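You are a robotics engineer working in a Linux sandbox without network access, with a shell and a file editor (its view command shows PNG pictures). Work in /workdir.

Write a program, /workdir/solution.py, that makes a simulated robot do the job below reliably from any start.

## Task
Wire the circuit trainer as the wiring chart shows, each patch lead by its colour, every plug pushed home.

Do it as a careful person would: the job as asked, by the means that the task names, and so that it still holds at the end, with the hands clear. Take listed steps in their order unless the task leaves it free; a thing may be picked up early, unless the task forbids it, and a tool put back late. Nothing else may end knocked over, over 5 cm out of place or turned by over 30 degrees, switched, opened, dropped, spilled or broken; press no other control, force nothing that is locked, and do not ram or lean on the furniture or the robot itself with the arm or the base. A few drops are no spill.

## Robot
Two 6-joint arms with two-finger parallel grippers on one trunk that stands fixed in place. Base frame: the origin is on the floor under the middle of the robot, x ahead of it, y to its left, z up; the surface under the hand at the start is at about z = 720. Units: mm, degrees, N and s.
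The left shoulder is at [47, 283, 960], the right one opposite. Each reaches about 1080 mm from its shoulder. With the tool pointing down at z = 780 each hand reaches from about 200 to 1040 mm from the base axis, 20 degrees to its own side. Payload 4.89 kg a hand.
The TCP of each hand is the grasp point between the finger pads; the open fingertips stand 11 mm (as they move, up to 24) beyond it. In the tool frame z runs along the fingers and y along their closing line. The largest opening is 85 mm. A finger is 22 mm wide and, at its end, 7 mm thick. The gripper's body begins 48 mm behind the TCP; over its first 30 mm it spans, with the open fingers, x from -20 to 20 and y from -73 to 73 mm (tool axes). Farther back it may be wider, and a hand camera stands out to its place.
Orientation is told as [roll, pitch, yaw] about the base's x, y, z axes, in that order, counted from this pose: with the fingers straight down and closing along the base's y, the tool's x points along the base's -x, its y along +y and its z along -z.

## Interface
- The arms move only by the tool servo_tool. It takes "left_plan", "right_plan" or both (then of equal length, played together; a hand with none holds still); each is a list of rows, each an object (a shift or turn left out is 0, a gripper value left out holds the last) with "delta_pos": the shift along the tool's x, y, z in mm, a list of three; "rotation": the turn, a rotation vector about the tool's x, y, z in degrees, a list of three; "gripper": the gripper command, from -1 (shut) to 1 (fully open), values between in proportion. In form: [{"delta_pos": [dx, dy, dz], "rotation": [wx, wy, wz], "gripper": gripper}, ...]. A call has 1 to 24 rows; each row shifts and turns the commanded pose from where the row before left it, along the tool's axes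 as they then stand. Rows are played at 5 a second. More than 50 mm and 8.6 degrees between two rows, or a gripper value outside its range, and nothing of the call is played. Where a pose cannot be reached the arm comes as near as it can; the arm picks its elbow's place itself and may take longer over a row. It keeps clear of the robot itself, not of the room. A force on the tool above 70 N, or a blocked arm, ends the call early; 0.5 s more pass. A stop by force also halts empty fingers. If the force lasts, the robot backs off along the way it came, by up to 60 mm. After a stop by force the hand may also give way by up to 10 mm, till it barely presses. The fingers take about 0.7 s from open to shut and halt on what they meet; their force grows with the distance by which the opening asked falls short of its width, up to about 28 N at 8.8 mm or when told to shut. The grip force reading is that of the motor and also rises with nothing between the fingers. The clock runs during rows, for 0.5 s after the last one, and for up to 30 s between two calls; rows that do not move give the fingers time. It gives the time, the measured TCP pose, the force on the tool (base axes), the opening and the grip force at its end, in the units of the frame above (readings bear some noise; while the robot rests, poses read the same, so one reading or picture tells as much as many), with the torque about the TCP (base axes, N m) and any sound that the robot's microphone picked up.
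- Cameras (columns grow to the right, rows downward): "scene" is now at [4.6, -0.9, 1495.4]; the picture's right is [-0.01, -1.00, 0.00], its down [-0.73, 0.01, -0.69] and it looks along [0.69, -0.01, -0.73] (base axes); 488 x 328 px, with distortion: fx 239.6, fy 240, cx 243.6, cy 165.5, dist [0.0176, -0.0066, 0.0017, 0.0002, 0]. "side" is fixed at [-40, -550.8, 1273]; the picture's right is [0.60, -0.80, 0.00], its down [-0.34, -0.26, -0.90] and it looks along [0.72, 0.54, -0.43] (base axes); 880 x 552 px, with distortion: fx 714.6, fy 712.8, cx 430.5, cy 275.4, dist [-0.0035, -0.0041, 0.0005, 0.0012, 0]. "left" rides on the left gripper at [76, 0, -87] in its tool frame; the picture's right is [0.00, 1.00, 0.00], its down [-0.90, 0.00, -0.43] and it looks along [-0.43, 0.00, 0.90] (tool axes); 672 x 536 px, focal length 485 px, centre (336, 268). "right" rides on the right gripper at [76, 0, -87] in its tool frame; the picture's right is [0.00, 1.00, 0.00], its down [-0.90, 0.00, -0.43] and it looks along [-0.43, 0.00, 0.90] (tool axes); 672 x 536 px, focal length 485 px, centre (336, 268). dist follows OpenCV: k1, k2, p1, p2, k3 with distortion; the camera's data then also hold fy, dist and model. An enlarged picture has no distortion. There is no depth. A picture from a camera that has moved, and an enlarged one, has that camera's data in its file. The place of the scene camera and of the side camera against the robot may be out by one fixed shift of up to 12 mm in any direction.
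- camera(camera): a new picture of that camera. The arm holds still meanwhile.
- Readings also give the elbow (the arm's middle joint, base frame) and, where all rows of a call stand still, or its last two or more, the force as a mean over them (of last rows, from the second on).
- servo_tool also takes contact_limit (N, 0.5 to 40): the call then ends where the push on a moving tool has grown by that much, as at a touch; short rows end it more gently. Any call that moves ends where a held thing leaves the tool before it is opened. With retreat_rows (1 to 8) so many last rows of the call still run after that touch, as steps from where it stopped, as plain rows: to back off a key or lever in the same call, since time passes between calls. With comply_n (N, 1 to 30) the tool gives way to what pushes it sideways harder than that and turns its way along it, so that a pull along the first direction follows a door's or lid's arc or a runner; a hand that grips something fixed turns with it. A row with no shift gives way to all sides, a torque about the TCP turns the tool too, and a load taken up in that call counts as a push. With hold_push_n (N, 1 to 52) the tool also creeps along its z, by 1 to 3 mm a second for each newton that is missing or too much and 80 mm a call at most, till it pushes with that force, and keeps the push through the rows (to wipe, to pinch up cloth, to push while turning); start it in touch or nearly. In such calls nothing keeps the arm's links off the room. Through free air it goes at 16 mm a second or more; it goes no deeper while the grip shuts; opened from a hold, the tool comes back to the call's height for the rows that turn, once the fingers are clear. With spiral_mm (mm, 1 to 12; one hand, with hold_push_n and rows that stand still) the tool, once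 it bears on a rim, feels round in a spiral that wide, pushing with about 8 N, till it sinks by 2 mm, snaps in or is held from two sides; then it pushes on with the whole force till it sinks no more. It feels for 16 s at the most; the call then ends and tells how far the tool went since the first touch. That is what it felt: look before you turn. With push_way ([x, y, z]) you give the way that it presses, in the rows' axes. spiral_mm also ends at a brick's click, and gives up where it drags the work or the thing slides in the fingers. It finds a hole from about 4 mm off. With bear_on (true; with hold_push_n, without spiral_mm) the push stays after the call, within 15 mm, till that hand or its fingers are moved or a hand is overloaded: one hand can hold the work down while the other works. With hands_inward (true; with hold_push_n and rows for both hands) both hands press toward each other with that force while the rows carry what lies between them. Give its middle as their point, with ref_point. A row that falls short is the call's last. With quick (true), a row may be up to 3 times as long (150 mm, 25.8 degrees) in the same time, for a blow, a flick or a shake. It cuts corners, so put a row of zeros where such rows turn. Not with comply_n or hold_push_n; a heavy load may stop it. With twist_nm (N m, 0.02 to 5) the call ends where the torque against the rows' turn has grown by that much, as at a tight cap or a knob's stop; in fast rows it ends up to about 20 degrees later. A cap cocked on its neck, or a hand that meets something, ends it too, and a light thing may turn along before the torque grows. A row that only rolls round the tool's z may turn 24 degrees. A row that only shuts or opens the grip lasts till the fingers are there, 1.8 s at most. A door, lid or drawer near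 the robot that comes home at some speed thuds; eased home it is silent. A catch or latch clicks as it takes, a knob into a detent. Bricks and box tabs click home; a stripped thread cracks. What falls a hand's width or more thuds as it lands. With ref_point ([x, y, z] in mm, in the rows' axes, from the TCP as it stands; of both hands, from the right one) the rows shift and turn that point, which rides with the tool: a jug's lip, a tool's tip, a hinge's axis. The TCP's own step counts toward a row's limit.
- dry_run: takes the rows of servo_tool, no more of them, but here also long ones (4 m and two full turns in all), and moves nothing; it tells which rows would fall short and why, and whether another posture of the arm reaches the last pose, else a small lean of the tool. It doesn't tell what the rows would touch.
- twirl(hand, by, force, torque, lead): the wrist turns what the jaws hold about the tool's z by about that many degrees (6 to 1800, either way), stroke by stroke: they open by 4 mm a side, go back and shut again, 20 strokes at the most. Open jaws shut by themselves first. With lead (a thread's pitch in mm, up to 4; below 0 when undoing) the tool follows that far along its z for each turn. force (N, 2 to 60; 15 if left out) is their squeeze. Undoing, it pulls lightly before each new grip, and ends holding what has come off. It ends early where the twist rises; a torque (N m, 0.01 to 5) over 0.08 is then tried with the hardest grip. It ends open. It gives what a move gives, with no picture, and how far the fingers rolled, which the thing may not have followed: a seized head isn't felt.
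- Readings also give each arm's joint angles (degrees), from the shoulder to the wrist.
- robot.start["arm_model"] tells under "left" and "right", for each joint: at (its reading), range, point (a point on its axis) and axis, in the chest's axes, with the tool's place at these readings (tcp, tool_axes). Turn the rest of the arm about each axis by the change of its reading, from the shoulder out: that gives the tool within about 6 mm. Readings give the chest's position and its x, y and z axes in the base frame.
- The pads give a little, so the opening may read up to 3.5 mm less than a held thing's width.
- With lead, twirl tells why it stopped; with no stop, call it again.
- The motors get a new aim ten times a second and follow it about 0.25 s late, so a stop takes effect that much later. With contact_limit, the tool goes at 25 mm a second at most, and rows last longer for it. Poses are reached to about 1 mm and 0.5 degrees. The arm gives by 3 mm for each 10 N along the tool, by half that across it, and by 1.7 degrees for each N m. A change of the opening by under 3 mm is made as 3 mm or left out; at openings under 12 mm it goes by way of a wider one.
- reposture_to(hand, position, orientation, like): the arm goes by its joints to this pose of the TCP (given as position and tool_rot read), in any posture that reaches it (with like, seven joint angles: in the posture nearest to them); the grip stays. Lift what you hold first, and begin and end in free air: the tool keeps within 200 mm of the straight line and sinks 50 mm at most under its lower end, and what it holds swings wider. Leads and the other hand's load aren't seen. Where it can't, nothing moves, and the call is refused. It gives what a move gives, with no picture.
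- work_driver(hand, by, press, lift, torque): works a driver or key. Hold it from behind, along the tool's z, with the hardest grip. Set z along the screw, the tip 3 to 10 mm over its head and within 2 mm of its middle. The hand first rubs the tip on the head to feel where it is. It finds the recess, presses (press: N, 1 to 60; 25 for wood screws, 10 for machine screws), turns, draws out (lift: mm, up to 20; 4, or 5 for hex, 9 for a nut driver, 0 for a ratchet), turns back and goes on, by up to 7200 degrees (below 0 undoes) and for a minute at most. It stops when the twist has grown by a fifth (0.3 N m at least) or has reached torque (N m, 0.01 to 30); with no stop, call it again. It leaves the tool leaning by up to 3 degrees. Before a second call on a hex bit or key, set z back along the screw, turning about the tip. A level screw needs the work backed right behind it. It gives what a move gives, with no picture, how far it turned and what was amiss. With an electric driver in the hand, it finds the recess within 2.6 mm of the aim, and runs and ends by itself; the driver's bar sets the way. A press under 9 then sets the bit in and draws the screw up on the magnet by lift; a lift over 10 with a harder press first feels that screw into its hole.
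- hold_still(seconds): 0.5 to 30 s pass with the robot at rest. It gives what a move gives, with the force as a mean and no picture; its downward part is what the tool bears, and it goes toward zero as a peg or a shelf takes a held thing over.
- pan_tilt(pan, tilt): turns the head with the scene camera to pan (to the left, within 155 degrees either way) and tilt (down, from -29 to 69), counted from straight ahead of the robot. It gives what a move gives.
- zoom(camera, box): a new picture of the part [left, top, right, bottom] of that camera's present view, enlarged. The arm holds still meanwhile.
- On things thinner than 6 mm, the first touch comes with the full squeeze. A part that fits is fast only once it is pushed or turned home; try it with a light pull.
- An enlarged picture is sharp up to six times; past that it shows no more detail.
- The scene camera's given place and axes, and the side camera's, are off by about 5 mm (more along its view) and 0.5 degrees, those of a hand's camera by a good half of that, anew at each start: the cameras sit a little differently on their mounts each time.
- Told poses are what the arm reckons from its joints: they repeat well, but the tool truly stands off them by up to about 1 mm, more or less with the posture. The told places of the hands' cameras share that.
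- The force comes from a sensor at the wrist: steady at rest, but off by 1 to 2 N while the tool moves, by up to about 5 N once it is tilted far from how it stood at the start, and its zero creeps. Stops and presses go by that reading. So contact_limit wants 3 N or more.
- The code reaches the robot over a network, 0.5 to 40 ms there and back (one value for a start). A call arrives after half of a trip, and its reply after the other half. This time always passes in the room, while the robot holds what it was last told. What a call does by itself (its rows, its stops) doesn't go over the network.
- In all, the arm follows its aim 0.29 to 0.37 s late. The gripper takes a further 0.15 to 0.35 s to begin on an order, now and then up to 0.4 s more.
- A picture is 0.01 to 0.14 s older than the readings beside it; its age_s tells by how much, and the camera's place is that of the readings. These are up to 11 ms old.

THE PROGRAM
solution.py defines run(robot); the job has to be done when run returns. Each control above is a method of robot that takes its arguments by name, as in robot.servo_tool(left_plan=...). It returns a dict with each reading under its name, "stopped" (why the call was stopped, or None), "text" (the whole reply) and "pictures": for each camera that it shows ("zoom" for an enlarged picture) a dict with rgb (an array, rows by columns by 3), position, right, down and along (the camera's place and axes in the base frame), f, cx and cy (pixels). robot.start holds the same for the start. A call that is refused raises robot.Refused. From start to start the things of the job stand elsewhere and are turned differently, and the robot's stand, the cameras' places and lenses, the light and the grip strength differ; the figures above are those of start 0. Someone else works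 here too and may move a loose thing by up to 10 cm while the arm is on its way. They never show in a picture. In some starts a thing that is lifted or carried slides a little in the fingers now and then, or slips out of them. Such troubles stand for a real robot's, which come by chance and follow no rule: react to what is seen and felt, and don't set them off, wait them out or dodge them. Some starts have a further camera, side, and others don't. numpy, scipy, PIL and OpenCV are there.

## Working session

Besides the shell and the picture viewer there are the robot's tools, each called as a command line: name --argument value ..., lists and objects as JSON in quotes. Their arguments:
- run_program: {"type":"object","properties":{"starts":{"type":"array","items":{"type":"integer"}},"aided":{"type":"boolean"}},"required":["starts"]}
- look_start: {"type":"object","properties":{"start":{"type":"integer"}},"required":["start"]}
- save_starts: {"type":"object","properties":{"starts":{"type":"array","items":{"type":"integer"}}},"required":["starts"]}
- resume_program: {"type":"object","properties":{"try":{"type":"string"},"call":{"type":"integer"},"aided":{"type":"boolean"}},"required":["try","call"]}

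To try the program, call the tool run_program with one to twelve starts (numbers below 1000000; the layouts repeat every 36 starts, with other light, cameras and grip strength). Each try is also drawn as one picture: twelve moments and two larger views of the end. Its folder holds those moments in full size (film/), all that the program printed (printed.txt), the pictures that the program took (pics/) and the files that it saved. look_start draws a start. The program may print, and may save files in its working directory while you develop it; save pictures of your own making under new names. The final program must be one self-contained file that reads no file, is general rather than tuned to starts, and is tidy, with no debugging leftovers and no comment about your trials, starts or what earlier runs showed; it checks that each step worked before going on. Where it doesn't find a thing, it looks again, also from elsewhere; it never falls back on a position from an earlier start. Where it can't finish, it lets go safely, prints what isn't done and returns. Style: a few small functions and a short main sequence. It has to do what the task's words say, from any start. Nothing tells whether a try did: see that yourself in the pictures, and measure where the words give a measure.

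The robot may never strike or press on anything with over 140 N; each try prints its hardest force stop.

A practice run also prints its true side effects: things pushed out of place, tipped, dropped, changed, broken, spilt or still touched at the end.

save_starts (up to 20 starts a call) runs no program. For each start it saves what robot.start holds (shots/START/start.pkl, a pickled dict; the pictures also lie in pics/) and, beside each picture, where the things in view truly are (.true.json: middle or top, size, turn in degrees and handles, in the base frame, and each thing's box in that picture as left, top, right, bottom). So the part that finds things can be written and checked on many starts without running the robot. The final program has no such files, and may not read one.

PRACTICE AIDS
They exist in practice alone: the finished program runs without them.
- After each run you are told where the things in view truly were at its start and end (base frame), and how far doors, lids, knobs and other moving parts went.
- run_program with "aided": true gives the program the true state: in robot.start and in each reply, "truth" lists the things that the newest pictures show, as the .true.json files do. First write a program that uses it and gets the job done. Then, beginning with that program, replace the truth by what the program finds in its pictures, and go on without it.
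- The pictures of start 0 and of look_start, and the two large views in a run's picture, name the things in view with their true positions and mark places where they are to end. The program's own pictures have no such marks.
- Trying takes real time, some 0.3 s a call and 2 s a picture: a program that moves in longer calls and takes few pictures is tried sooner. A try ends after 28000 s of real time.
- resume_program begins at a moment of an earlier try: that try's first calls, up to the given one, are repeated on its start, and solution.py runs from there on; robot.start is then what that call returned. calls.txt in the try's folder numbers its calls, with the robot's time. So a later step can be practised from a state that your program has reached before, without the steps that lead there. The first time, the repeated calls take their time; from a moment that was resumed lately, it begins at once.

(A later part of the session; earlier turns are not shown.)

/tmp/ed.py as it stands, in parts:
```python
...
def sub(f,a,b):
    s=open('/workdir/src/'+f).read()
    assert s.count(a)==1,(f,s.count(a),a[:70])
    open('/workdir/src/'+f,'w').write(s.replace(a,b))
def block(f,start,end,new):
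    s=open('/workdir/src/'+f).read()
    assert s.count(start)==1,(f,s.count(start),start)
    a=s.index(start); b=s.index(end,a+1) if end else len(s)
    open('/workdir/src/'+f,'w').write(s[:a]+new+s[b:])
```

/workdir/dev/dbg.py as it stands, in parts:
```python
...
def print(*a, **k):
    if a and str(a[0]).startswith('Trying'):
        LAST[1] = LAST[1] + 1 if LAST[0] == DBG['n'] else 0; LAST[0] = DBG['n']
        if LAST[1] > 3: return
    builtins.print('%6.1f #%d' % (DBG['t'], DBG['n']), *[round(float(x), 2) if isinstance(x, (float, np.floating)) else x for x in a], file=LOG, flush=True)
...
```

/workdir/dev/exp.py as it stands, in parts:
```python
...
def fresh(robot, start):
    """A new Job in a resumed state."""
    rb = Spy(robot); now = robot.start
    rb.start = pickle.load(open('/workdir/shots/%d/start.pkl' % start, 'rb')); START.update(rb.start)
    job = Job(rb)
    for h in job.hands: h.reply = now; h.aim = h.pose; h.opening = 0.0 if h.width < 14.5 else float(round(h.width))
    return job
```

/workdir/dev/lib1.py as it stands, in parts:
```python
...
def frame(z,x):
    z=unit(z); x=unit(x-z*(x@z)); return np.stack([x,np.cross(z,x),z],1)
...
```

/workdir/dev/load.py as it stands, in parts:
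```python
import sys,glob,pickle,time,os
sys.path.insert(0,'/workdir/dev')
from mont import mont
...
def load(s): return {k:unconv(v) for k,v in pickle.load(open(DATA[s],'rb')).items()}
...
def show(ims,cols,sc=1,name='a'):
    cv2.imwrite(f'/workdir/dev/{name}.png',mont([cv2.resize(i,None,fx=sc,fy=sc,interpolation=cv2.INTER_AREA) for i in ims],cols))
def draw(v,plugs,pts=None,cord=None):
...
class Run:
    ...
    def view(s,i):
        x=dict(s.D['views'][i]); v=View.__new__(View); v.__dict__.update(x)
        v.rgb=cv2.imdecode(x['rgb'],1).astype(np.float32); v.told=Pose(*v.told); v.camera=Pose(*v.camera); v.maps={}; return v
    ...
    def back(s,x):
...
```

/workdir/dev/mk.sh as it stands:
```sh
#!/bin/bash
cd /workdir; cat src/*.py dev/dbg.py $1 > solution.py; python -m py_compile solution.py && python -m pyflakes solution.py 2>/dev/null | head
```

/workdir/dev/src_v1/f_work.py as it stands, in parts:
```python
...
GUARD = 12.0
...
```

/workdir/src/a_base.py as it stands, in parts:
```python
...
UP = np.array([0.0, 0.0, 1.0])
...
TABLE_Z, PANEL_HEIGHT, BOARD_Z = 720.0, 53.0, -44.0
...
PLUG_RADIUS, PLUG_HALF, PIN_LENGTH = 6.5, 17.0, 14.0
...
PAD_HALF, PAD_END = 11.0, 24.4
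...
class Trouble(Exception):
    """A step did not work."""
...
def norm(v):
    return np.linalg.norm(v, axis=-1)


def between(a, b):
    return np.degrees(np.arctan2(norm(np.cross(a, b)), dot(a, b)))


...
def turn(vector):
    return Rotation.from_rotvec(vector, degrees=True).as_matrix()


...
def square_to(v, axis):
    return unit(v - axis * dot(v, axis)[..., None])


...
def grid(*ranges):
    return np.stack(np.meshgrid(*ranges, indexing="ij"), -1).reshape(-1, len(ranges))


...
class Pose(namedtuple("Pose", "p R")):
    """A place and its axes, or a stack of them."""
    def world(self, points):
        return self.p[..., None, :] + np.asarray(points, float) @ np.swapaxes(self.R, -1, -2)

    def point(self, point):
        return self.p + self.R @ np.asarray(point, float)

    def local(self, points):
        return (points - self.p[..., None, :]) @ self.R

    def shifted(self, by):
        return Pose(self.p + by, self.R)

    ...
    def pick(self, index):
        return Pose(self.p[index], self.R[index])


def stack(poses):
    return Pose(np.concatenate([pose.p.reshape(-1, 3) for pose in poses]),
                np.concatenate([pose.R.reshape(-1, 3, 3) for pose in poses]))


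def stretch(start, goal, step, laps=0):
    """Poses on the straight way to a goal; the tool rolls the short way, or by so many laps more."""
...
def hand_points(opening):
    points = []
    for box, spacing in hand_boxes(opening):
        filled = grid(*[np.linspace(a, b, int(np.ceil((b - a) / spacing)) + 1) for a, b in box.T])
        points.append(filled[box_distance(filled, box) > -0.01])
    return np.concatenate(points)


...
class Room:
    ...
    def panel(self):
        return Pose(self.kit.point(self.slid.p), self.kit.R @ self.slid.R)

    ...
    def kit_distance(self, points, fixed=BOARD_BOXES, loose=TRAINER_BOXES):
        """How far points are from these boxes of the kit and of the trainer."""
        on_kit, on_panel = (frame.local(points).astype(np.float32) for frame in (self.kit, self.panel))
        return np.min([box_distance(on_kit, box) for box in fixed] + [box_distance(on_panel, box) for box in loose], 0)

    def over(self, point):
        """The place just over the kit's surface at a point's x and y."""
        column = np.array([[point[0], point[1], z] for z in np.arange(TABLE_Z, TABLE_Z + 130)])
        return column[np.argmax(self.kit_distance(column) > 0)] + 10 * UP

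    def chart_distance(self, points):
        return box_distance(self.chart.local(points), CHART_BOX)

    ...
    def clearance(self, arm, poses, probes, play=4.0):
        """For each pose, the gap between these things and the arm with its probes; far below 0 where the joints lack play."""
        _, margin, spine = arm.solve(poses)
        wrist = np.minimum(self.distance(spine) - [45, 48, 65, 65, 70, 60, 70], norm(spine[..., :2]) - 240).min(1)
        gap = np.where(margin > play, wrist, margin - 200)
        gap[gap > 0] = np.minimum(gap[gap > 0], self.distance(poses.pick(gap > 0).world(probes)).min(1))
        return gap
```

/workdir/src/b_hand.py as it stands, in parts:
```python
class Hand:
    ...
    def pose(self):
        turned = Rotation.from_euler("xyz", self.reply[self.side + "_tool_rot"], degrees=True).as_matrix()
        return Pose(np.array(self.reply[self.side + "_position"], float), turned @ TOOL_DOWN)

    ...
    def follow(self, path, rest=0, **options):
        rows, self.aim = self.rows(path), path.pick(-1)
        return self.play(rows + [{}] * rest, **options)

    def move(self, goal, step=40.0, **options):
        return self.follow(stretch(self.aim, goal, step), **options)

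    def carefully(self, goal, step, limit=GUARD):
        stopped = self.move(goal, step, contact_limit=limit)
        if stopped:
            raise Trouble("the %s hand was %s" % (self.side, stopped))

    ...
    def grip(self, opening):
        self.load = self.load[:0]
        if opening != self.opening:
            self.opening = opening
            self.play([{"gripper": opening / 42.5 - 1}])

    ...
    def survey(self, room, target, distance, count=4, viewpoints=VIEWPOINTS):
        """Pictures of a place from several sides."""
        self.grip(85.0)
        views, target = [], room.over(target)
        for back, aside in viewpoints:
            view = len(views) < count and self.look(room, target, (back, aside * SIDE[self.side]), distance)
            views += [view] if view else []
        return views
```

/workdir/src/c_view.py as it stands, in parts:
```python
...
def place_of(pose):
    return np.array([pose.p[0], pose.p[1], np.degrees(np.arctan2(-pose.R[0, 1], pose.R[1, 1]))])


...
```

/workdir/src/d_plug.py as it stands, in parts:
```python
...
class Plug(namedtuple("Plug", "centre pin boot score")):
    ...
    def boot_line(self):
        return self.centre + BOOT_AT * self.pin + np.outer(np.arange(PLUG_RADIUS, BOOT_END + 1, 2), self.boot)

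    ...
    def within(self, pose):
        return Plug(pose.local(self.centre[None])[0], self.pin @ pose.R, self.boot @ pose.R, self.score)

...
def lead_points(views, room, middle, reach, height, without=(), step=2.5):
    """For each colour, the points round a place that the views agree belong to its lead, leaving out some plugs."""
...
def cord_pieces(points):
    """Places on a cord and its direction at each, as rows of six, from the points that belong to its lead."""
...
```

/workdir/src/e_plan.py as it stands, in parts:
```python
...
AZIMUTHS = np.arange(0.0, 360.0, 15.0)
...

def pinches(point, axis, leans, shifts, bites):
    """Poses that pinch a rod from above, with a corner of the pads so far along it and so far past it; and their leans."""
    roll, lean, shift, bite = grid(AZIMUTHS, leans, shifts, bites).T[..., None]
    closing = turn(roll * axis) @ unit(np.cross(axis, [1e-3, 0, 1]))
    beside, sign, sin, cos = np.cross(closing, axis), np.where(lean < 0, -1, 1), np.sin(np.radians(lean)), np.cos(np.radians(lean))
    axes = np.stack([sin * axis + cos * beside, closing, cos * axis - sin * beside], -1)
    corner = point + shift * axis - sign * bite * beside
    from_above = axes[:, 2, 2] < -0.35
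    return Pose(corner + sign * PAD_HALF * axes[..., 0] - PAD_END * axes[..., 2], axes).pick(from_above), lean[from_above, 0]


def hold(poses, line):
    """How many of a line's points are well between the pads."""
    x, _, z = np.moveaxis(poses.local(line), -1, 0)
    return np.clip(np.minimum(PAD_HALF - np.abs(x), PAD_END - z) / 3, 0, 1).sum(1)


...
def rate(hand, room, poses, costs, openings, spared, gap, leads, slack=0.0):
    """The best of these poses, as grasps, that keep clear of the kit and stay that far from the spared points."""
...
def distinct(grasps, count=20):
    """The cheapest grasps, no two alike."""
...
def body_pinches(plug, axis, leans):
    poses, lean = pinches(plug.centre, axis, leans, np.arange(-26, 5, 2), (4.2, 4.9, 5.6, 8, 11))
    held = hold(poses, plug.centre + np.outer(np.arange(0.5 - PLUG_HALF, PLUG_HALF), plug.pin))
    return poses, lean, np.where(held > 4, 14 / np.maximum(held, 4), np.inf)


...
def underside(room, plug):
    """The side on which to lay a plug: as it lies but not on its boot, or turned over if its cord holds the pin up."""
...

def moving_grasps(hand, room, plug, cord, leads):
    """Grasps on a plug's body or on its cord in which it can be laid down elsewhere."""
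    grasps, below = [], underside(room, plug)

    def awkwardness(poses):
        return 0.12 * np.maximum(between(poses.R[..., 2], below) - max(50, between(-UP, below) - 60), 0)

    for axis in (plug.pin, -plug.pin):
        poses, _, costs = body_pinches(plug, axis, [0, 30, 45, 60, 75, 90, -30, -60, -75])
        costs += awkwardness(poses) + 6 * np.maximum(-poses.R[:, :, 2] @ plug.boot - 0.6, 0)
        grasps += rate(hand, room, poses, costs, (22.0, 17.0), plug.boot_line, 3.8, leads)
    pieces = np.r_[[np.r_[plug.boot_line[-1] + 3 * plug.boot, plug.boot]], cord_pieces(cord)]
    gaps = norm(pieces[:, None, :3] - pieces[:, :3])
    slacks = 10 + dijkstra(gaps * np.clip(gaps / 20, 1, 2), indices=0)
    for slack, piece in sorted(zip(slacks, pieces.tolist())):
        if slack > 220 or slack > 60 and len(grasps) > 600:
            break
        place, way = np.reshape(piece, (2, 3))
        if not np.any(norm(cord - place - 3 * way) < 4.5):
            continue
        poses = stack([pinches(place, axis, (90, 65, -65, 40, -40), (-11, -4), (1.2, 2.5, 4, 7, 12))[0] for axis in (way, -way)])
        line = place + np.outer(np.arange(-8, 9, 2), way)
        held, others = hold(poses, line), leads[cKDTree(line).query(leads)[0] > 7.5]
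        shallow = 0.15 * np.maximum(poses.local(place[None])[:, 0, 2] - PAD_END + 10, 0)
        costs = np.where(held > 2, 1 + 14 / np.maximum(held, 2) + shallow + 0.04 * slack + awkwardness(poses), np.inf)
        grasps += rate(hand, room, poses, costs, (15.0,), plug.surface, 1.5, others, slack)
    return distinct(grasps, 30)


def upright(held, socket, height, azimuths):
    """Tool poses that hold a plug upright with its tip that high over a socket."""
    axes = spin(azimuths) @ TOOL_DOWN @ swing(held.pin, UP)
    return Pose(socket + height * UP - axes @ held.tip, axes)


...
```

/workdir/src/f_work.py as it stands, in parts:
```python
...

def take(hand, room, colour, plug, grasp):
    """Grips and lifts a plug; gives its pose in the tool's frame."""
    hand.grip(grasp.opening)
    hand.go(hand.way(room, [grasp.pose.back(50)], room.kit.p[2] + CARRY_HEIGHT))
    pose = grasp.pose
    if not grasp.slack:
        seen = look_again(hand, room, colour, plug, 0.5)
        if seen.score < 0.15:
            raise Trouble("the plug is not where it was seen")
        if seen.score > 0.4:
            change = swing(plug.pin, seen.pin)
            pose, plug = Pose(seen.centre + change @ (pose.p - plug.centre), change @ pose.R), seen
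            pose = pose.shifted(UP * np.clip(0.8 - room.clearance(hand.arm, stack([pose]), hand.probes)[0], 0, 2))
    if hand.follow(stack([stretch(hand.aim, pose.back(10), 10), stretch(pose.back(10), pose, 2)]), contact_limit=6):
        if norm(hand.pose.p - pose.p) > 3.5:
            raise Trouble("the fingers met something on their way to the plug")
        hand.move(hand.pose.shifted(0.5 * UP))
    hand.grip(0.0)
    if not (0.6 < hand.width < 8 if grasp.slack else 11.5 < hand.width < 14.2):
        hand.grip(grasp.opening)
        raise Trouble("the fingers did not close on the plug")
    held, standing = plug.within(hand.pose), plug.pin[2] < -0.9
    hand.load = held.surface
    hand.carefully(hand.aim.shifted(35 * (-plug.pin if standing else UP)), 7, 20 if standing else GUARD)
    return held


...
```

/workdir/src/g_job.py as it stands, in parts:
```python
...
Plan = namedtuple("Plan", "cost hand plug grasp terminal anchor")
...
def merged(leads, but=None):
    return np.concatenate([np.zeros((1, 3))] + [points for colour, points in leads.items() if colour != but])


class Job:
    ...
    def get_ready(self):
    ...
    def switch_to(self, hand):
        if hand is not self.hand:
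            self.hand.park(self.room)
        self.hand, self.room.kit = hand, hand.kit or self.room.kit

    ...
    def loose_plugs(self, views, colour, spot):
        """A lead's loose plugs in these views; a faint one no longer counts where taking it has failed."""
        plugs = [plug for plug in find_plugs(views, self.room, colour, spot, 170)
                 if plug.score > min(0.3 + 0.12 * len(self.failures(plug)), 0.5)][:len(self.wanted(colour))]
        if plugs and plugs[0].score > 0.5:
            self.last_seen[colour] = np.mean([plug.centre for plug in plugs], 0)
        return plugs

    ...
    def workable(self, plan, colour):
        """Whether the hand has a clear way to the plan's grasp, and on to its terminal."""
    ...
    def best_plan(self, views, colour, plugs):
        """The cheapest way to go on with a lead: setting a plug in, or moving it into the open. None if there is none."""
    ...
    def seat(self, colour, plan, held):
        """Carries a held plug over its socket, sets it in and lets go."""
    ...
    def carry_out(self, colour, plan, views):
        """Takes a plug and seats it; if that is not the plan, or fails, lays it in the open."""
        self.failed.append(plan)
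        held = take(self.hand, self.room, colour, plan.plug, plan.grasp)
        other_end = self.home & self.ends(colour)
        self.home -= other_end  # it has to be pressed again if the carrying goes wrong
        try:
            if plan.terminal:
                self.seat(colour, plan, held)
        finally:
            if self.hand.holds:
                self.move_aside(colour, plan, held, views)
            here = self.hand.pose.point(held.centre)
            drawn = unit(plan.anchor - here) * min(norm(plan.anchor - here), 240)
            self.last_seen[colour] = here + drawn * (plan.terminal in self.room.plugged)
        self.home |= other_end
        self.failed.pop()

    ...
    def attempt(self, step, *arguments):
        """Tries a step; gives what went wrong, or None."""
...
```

```bash
cd /workdir && cat > /tmp/e8.py <<'EOF'
import sys; sys.path.insert(0,'/workdir/dev')
from ed import *
sub('f_work.py','''def take(hand, room, colour, plug, grasp):''','''def twist(hand, room, plug):
    """Turns a held plug about its axis to either side and back, as far as the hand has room."""
    for sense in (1, -1):
        turns = turn(np.outer(np.arange(0, 65, 8), sense * plug.pin))
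        path = Pose(plug.centre + turns @ (hand.aim.p - plug.centre), turns @ hand.aim.R)
        free = np.flatnonzero(np.cumprod(room.clearance(hand.arm, path, hand_points(13.0)) > 2))
        if len(free) > 1:
            hand.follow(path.pick(np.r_[free[1:], free[::-1]]))


def pull_out(hand, room, plug):
    """Draws a standing plug out of its hole, too gently to lift the kit; one that sits tight is twisted meanwhile."""
    unloaded, start = hand.force, hand.pose
    for _ in range(14):
        if (hand.force - unloaded) @ plug.pin > 7:
            twist(hand, room, plug)
        hand.move(hand.aim.shifted(np.clip(((hand.force - unloaded) @ plug.pin - 16) / 3.3, -5, 0) * plug.pin))
        if (start.p - hand.pose.p) @ plug.pin > PIN_LENGTH:
            break
    if (hand.force - unloaded) @ plug.pin > 5 or not hand.holds:
        hand.grip(22.0)
        raise Trouble("the plug still sits tight")


def take(hand, room, colour, plug, grasp):''')
sub('f_work.py','''    held, standing = plug.within(hand.pose), plug.pin[2] < -0.9
    hand.load = held.surface
    hand.carefully(hand.aim.shifted(35 * (-plug.pin if standing else UP)), 7, 20 if standing else GUARD)
''','''    held, top = plug.within(hand.pose), hand.aim.p[2] + 35
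    hand.load = held.surface
    if plug.pin[2] < -0.9 and not grasp.slack:
        pull_out(hand, room, plug)
    hand.carefully(hand.aim.shifted((top - hand.aim.p[2]) * UP), 7)
''')
sub('b_hand.py','''    def carefully(self, goal, step, limit=GUARD):
        stopped = self.move(goal, step, contact_limit=limit)''','''    def carefully(self, goal, step):
        stopped = self.move(goal, step, contact_limit=GUARD)''')
EOF
python /tmp/e8.py; grep -n "carefully(" src/*.py | cut -c1-120
cat > dev/exp1.py <<'EOF'
def body(robot):
    job = fresh(robot, 63); hand = job.hands[0]
    hand.grip(22.0); hand.move(hand.aim.shifted(200 * UP)); hand.grip(85.0)
    job.get_ready(); job.home |= job.room.plugged
    room = job.room; job.switch_to(hand)
    for k in range(4):
        spot = room.kit.point([64, 338, -44]); views = hand.survey(room, spot, 310)
        plugs = [p for p in job.loose_plugs(views, 'red', spot) if p.pin[2] < -0.8]
        if not plugs: break
        plan = job.best_plan(views, 'red', plugs)
        if not job.attempt(job.carry_out, 'red', plan, views): break
EOF
dev/mk.sh "dev/exp.py dev/exp1.py"
```

```text
src/b_hand.py:61:    def carefully(self, goal, step):
src/f_work.py:81:    hand.carefully(hand.aim.shifted((top - hand.aim.p[2]) * UP), 7)
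src/f_work.py:87:    hand.carefully(hand.aim.back(35), 10)
src/f_work.py:116:    hand.carefully(hand.aim.shifted(50 * UP), 10)
src/f_work.py:180:    hand.carefully(hand.aim.shifted(70 * UP), 10)
```

resume_program --try "026_start63" --call 369

```text
start 63: the program ran to its end; ended at 1040 s after 295 calls; force stops 0; side effects: none; picture: runs/032_start63/film.png
truly, at the start (base frame, mm): red patch lead middle [754.0, 362.0, 733.0]; red patch plug middle [673.0, 349.0, 726.0], turned 60.0 degrees; red patch plug middle [685.0, 287.0, 758.0], turned 104.0 degrees; black patch lead middle [695.0, 153.0, 742.0]; black patch plug middle [740.0, 153.0, 729.0], turned -68.0 degrees; black patch plug middle [767.0, 124.0, 726.0], turned 87.0 degrees; yellow patch lead middle [574.0, -268.0, 737.0]; yellow patch plug middle [673.0, -245.0, 757.0], turned -90.0 degrees; yellow patch plug middle [673.0, -290.0, 757.0], turned -90.0 degrees; blue patch lead middle [663.0, -458.0, 732.0]; blue patch plug middle [709.0, -358.0, 735.0], turned -136.0 degrees; blue patch plug middle [698.0, -431.0, 729.0], turned 143.0 degrees; circuit trainer middle [618.0, -50.0, 778.0], turned -90.0 degrees; trainer kit board middle [563.0, -50.0, 733.0], turned -90.0 degrees; wiring chart middle [896.0, -154.0, 853.0], turned -97.0 degrees
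truly, at the end (base frame, mm): red patch lead middle [569.0, 201.0, 761.0]; red patch plug middle [655.0, 334.0, 730.0], turned -90.0 degrees; red patch plug middle [597.0, 74.0, 794.0], turned -61.0 degrees; black patch lead middle [581.0, -12.0, 790.0]; black patch plug middle [556.0, 5.0, 783.0], turned -112.0 degrees; black patch plug middle [600.0, -110.0, 783.0], turned -115.0 degrees; yellow patch lead middle [574.0, -267.0, 737.0]; yellow patch plug middle [673.0, -245.0, 757.0], turned -90.0 degrees; yellow patch plug middle [673.0, -290.0, 757.0], turned -90.0 degrees; blue patch lead middle [663.0, -458.0, 732.0]; blue patch plug middle [709.0, -358.0, 736.0], turned -136.0 degrees; blue patch plug middle [698.0, -431.0, 729.0], turned 143.0 degrees; circuit trainer middle [618.0, -50.0, 778.0], turned -90.0 degrees; trainer kit board middle [563.0, -50.0, 733.0], turned -90.0 degrees; wiring chart middle [896.0, -154.0, 853.0], turned -97.0 degrees
```

```bash
cd /workdir && grep -v stand runs/032_start63/dbg.txt | cut -c1-130; cat > dev/exp1.py <<'EOF'
def body(robot):
    job = fresh(robot, 72)
    job.get_ready(); job.home |= job.room.plugged
    room = job.room; job.last_seen['yellow'] = room.kit.point([87, -182, -37])
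    for k in range(2):
        job.attempt(job.advance, 'yellow')
EOF
dev/mk.sh "dev/exp.py dev/exp1.py"
```

```text
 604.1 #59 e0 PANEL v14 home  PROUD 13PROUD 96  
 619.6 #73 e9 red v18+4 @64,338 59,396,-46 pin -9,5,0 s0.88  | 65,338,-10 pin 0,0,-10 s0.86 
 619.6 #74 e11 PLAN l red 65,338,-10 -> L lean 0 cost 2.4/0.7 tilt 1
 626.9 #78     look e12 v22 [-0.1  0.2  0. ] ang 1 s0.98 
 631.5 #80       force [-0.1  2.5  0.5] z -48.0 w 12.8
 632.4 #81       force [  2.5   1.2 -11. ] z -48.0 w 12.8
 636.5 #82       force [ -3.5   2.5 -10.5] z -46.6 w 12.8
 641.4 #84       force [ -2.4  -0.3 -12.8] z -45.8 w 12.8
 645.5 #85       force [ -3.    1.6 -10.5] z -44.7 w 12.8
 650.5 #87       force [ -3.2  -0.2 -13. ] z -44.0 w 12.8
 654.7 #88       force [ -3.7   2.8 -10.3] z -42.3 w 12.8
 659.7 #90       force [ -3.1   0.2 -12.7] z -41.5 w 12.8
 664.0 #91       force [ -3.6   2.9 -11.5] z -40.1 w 12.8
 668.9 #93       force [ -3.   -0.1 -12.9] z -38.9 w 12.8
 678.1 #96       force [  0.7   0.  -12.9] z -35.1 w 12.8
 687.3 #99       force [  0.9   0.2 -12.7] z -30.8 w 12.8
 689.4 #100 Trying again: the plug still sits tight
 697.4 #105     drift [ 7.3 -0.2  0.4]
 703.8 #115 e13 red v23+4 @64,338 57,404,-47 pin -9,-5,0 s0.92  | 69,338,-5 pin -1,0,-10 s0.83 
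 703.8 #116 e15 PLAN l red 69,338,-5 -> L lean 0 cost 2.2/0.7 tilt 2
 713.8 #120     look e16 v27 [-0.5  0.1 -0.1] ang 2 s0.98 
 718.4 #122       force [0.1 1.3 1. ] z -43.4 w 12.8
 719.3 #123       force [  2.8   0.7 -10.7] z -43.3 w 12.8
 723.4 #124       force [ -0.9  -2.5 -10.8] z -42.0 w 12.8
 727.1 #126       force [  1.2  -3.3 -13.8] z -41.4 w 12.8
 731.2 #127       force [ -0.2  -3.9 -12.6] z -40.0 w 12.8
 735.2 #129       force [  1.1  -3.5 -14. ] z -39.3 w 12.8
 759.0 #138       force [  0.8  -1.5 -12.4] z -27.1 w 12.8
 761.1 #139 Trying again: the plug still sits tight
 771.8 #144     drift [-1.2  4.5  0. ]
 778.2 #154 e17 red v28+4 @64,338 70,338,-2 pin -1,-0,-10 s0.92  | 37,401,-46 pin 2,-10,0 s0.88 
 778.2 #155 e19 PLAN l red 70,338,-2 -> L lean 29 cost 3.0/0.7 tilt 34
 790.4 #160     look e20 v32 [-1.  -0.8 -0.2] ang 2 s0.99 
 795.0 #162       force [ 1.5 -0.8  2.1] z -43.6 w 12.8
 795.8 #163       force [  2.6   0.4 -13.9] z -43.5 w 12.8
 797.1 #164       force [  0.    0.5 -16.3] z -43.3 w 12.8
 801.2 #165       force [ -1.5   3.2 -11.8] z -42.4 w 12.8
 802.1 #166       force [ -1.2   2.  -13.9] z -42.3 w 12.8
 803.3 #167       force [ -2.3   3.3 -13.5] z -42.2 w 12.8
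 808.3 #169       force [ -1.1   4.4 -13.3] z -41.2 w 12.8
 809.6 #170       force [ -1.4   2.6 -12.9] z -41.0 w 12.8
 814.6 #172       force [ -1.1   5.  -12.6] z -40.2 w 12.8
 815.9 #173       force [ -0.1   4.8 -13.1] z -40.1 w 12.8
 820.8 #175       force [ -1.1   5.5 -13.5] z -39.1 w 12.8
 822.2 #176       force [ -0.4   4.8 -13.2] z -38.9 w 12.8
 836.1 #182     drift [-2.3 -2.3 -3.2]
 845.1 #185     look e21 v33 [1.9 0.1 3.1] ang 0 s0.79 
1036.9 #293   set in L pecks 35 at 9.8 -1.2 depth 7.2 boot -6,-8,-0
```

resume_program --try "026_start72" --call 376

```text
start 72: the program ran to its end; ended at 731 s after 120 calls; force stops 0; side effects: none; picture: runs/033_start72/film.png
truly, at the start (base frame, mm): red patch lead middle [707.0, 416.0, 734.0]; red patch plug middle [689.0, 352.0, 726.0], turned -175.0 degrees; red patch plug middle [744.0, 319.0, 735.0], turned 119.0 degrees; black patch lead middle [703.0, 220.0, 741.0]; black patch plug middle [748.0, 178.0, 735.0], turned 3.0 degrees; black patch plug middle [723.0, 145.0, 757.0], turned -90.0 degrees; yellow patch lead middle [701.0, -222.0, 763.0]; yellow patch plug middle [752.0, -237.0, 735.0], turned 147.0 degrees; yellow patch plug middle [754.0, -290.0, 735.0], turned 39.0 degrees; blue patch lead middle [665.0, -410.0, 735.0]; blue patch plug middle [769.0, -349.0, 735.0], turned -33.0 degrees; blue patch plug middle [728.0, -452.0, 726.0], turned 40.0 degrees; circuit trainer middle [668.0, -50.0, 778.0], turned -90.0 degrees; trainer kit board middle [613.0, -50.0, 733.0], turned -90.0 degrees
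truly, at the end (base frame, mm): red patch lead middle [631.0, 108.0, 777.0]; red patch plug middle [650.0, 75.0, 783.0], turned 55.0 degrees; red patch plug middle [650.0, 5.0, 783.0], turned -144.0 degrees; black patch lead middle [607.0, 20.0, 777.0]; black patch plug middle [650.0, -110.0, 783.0], turned -162.0 degrees; black patch plug middle [606.0, 5.0, 783.0], turned -93.0 degrees; yellow patch lead middle [614.0, -197.0, 740.0]; yellow patch plug middle [752.0, -236.0, 735.0], turned 148.0 degrees; yellow patch plug middle [606.0, -110.0, 783.0], turned -101.0 degrees; blue patch lead middle [665.0, -410.0, 735.0]; blue patch plug middle [769.0, -349.0, 735.0], turned -32.0 degrees; blue patch plug middle [728.0, -452.0, 727.0], turned 40.0 degrees; circuit trainer middle [668.0, -50.0, 778.0], turned -90.0 degrees; trainer kit board middle [613.0, -50.0, 733.0], turned -90.0 degrees; wiring chart middle [955.0, 0.0, 853.0], turned -106.0 degrees
```

```bash
cd /workdir && cat > /tmp/e9.py <<'EOF'
import sys; sys.path.insert(0,'/workdir/dev')
from ed import *
block('f_work.py','def pull_out(','def take(','''def pull_out(hand, room, plug):
    """Draws a standing plug out of its hole, too gently to lift the kit; tells whether it sat so tight that it had to be twisted."""
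    unloaded, start, pull, tight = hand.force, hand.pose, 0.0, False
    for _ in range(14):
        if pull > 7:
            tight = True
            twist(hand, room, plug)
        hand.move(hand.aim.shifted(np.clip(((hand.force - unloaded) @ plug.pin - 16) / 3.3, -5, 0) * plug.pin))
        pull = (hand.force - unloaded) @ plug.pin
        if (start.p - hand.pose.p) @ plug.pin > PIN_LENGTH:
            break
    if pull > 5 or not hand.holds:
        hand.grip(22.0)
        raise Trouble("the plug still sits tight")
    return tight


''')
sub('f_work.py','''    if plug.pin[2] < -0.9 and not grasp.slack:
        pull_out(hand, room, plug)
''','''    if plug.pin[2] < -0.9 and not grasp.slack and pull_out(hand, room, plug):
        held = held._replace(score=0.0)
''')
sub('f_work.py','''"""Grips and lifts a plug; gives its pose in the tool's frame."""''','''"""Grips and lifts a plug; gives its pose in the tool's frame, with no score if it may have turned in the fingers."""''')
sub('g_job.py','''            if plan.terminal:
                self.seat(''','''            if plan.terminal and held.score:
                self.seat(''')
EOF
python /tmp/e9.py; grep -v stand runs/033_start72/dbg.txt | cut -c1-130
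cat > /tmp/t.py <<'EOF'
exec(open('/workdir/dev/load.py').read())
R=Run('033_start72'); e=[e for e in R.events if e['name']=='carry_out'][0]
job,colour,plan,views=R.back(e['args']); vs=[R.view(k) for k in views]; p=plan.plug
pts=lead_points(vs,job.room,p.centre,120,110,[p]); pc=cord_pieces(pts[colour])
print(job.room.kit.local(pc[:,:3]).round()); print(job.room.kit.local(plan.grasp.pose.point([0,0,20])[None]), place_of(job.room.chart))
show([draw(v,[p],None,pc[:,:3]) for v in vs[:4]],2,0.9)
EOF
python /tmp/t.py
```

```text
 619.1 #23     drift [-0.9 -1.   1.1]
 650.5 #56 e0 PANEL v14 home  PROUD 14PROUD 13PROUD LPROUD 95PROUD 96  
 662.6 #68 e9 red v18+4 @87,-182 
 662.6 #68 e10 blue v18+4 @87,-182 105,-293,-37 pin -5,-8,-0 s0.90 
 662.6 #68 e11 black v18+4 @87,-182 
 662.6 #68 e12 yellow v18+4 @87,-182 87,-180,-37 pin -5,-8,0 s0.88 
 662.6 #69 e14 PLAN r yellow 87,-180,-37 -> None slack 137 cost 20.1/12.1 tilt 15
 672.7 #74       force [ 0.3 -0.4  0.9] z -73.9 w 0.0
 673.9 #75 Trying again: the fingers did not close on the plug
 690.9 #90 e15 red v22+4 @87,-180 
 690.9 #90 e16 black v22+4 @87,-180 
 690.9 #90 e17 yellow v22+4 @87,-180 87,-181,-37 pin -5,-9,1 s0.86 
 699.4 #99 e19 yellow v22+7 @87,-181 87,-180,-38 pin -5,-8,0 s0.85 
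 710.7 #111 e21 red v29+4 @130,-110 
 710.7 #111 e22 black v29+4 @130,-110 
 710.7 #111 e23 yellow v29+4 @130,-110 87,-180,-37 pin -5,-8,-0 s0.83 
 710.7 #112 e25 PLAN r yellow 87,-180,-37 -> None slack 148 cost 20.7/12.7 tilt 15
 723.1 #117       force [ 0.2 -0.2  1.7] z -73.6 w 0.0
 724.4 #118 Trying again: the fingers did not close on the plug
[[ -25. -193.  -40.]
 [ -21. -193.  -38.]
 [ -15. -192.  -40.]
 [ -10. -192.  -38.]
 [  -6. -192.  -40.]
 [  -2. -192.  -38.]
 [   2. -190.  -40.]
 [   8. -189.  -40.]
 [  16. -187.  -40.]
 [  21. -185.  -39.]
 [  25. -183.  -40.]
 [  30. -181.  -40.]
 [  57. -173.  -39.]
 [ 193. -100.   40.]
 [ 196.  -97.   44.]]
[[ -10.08 -193.07  -34.81]] [867.   28.  -15.5]
```

View /workdir/dev/a.png

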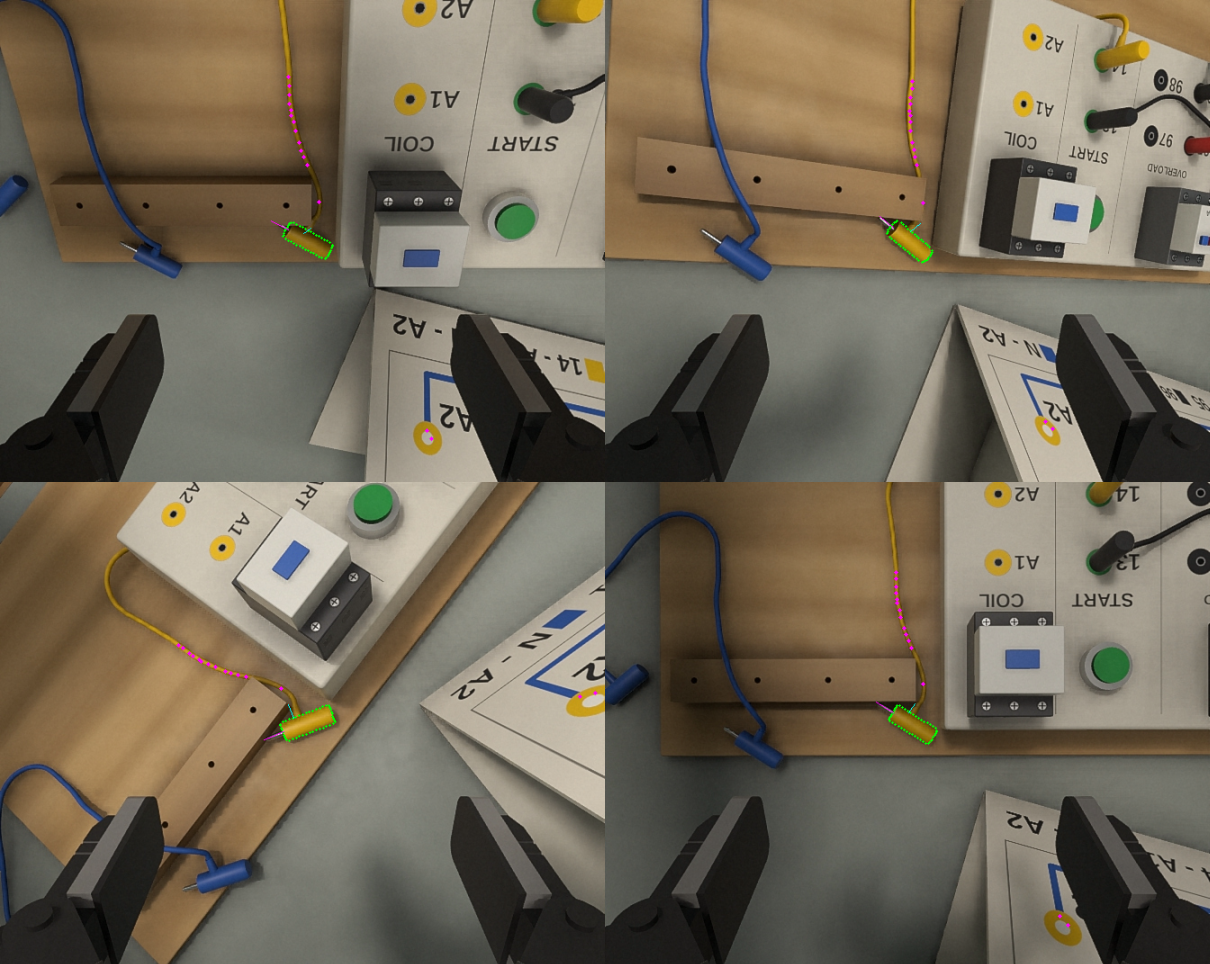

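```bash
cd /workdir && cat > /tmp/e10.py <<'EOF'
import sys; sys.path.insert(0,'/workdir/dev')
from ed import *
block('a_base.py','    def over(self, point):','    def chart_distance(','''    def ground(self, point):
        """The place on the kit's surface at a point's x and y."""
        column = np.array([[point[0], point[1], z] for z in np.arange(TABLE_Z - 5, TABLE_Z + 130, 0.5)])
        return column[np.argmax(self.kit_distance(column) > 0)]

    def lies_flat(self, point):
        """Whether a cord seen at this point lies on the table, the board or the panel."""
        return point[2] - 7 < self.ground(point)[2] < self.kit.p[2] + 1

''')
sub('b_hand.py',"views, target = [], room.over(target)","views, target = [], room.ground(target) + 10 * UP")
sub('f_work.py','''def take(hand, room, colour, plug, grasp):''','''def close_in(hand, pose, on_ground):
    """Brings the open fingers to a grasp; for a cord on the ground they go on till they touch, and stay in touch as they shut."""
    ready, end = pose.back(10), pose.shifted(-10 * on_ground * UP)
    if hand.follow(stack([stretch(hand.aim, ready, 10), stretch(ready, pose, 2), stretch(pose, end, 1.5)]), contact_limit=6):
        if (pose.p - hand.pose.p) @ pose.R[:, 2] > 3.5:
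            raise Trouble("the fingers met something on their way to the plug")
        hand.move(hand.pose.shifted((-0.3 - hand.opening / 2 * abs(pose.R[2, 1]) if on_ground else 0.5) * UP))


def take(hand, room, colour, plug, grasp):''')
block('f_work.py','''    if hand.follow(stack([stretch(hand.aim, pose.back(10), 10)''','''    hand.grip(0.0)
    if not (0.6''','''    close_in(hand, pose, grasp.slack > 0 and room.lies_flat(pose.point([0, 0, PAD_END])))
''')
sub('e_plan.py','''def pinches(point, axis, leans, shifts, bites):''','''def pinches(point, axis, leans, shifts, bites, rolls=AZIMUTHS):''')
sub('e_plan.py',"grid(AZIMUTHS, leans, shifts, bites)","grid(rolls, leans, shifts, bites)")
block('e_plan.py','def moving_grasps(','def upright(','''def cord_pinches(room, place, way):
    """Poses that pinch a cord, and their costs. One that lies flat needs both fingertips close to the ground."""
    if room.lies_flat(place):
        rolls = np.add.outer([0, 180], np.arange(-12, 13, 3)).ravel()
        poses = stack([pinches(room.ground(place), axis, (90,), (-11,), (-1.3, -2.5, -3.7), rolls)[0]
                       for axis in (square_to(way, UP), square_to(-way, UP))])
        return poses, 3 + 20 * np.abs(poses.R[:, 2, 1])
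    poses = stack([pinches(place, axis, (90, 65, -65, 40, -40), (-11, -4), (2.5, 4, 7, 12))[0] for axis in (way, -way)])
    held = hold(poses, place + np.outer(np.arange(-8, 9, 2), way))
    shallow = 0.15 * np.maximum(poses.local(place[None])[:, 0, 2] - PAD_END + 10, 0)
    return poses, np.where(held > 2, 14 / np.maximum(held, 2) + shallow, np.inf)


def moving_grasps(hand, room, plug, cord, leads):
    """Grasps on a plug's body or on its cord in which it can be laid down elsewhere."""
    grasps, below = [], underside(room, plug)

    def awkwardness(poses):
        return 0.12 * np.maximum(between(poses.R[..., 2], below) - max(50, between(-UP, below) - 60), 0)

    for axis in (plug.pin, -plug.pin):
        poses, _, costs = body_pinches(plug, axis, [0, 30, 45, 60, 75, 90, -30, -60, -75])
        costs += awkwardness(poses) + 6 * np.maximum(-poses.R[:, :, 2] @ plug.boot - 0.6, 0)
        grasps += rate(hand, room, poses, costs, (22.0, 17.0), plug.boot_line, 3.8, leads)
    pieces = np.r_[[np.r_[plug.boot_line[-1] + 3 * plug.boot, plug.boot]], cord_pieces(cord)]
    gaps = norm(pieces[:, None, :3] - pieces[:, :3])
    slacks = 10 + dijkstra(gaps * np.clip(gaps / 20, 1, 2), indices=0)
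    for slack, piece in sorted(zip(slacks, pieces.tolist())):
        if slack > 220 or slack > 60 and len(grasps) > 600:
            break
        place, way = np.reshape(piece, (2, 3))
        if np.any(norm(cord - place - 3 * way) < 4.5):
            poses, costs = cord_pinches(room, place, way)
            others = leads[cKDTree(place + np.outer(np.arange(-8, 9, 2), way)).query(leads)[0] > 7.5]
            grasps += rate(hand, room, poses, costs + 1 + 0.04 * slack + awkwardness(poses), (15.0,), plug.surface, 1.5, others, slack)
    return distinct(grasps, 30)


''')
EOF
python /tmp/e10.py; cat > /tmp/t.py <<'EOF'
exec(open('/workdir/dev/load.py').read())
R=Run('033_start72'); e=[e for e in R.events if e['name']=='carry_out'][0]
job,colour,plan,views=R.back(e['args']); vs=[R.view(k) for k in views]; p=plan.plug; room=job.room
pts=lead_points(vs,room,p.centre,120,110,[p])
P,c=cord_pinches(room,room.kit.point([-10,-193,-40]),np.array([1.,0,0])); print(len(c),room.kit.local(P.world([[0,0,PAD_END]])[:,0])[::11].round(1))
for g in moving_grasps(job.hand,room,p,pts[colour],merged(pts))[:8]:
    print('%.1f'%g.cost,'%.0f'%g.slack,room.kit.local(g.pose.point([0,0,PAD_END])[None]),'tilt %.0f'%between(g.pose.R[:,2],-UP), job.workable(Plan(0,job.hand,p,g,None,None),colour))
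EOF
python /tmp/t.py
```

```text
54 [[ -10.  -192.7  -42.3]
 [ -10.  -192.8  -39.9]
 [ -10.  -193.4  -41.1]
 [ -10.  -193.1  -42.3]
 [ -10.  -192.8  -39.9]]
9.2 104 [[  -2.39 -191.8   -39.88]] tilt 3 True
10.1 126 [[ -25.48 -192.89  -39.88]] tilt 3 True
10.3 93 [[   7.88 -189.2   -39.88]] tilt 3 True
12.5 104 [[  -2.29 -192.37  -39.96]] tilt 12 True
14.3 93 [[   8.02 -189.76  -39.96]] tilt 12 True
```

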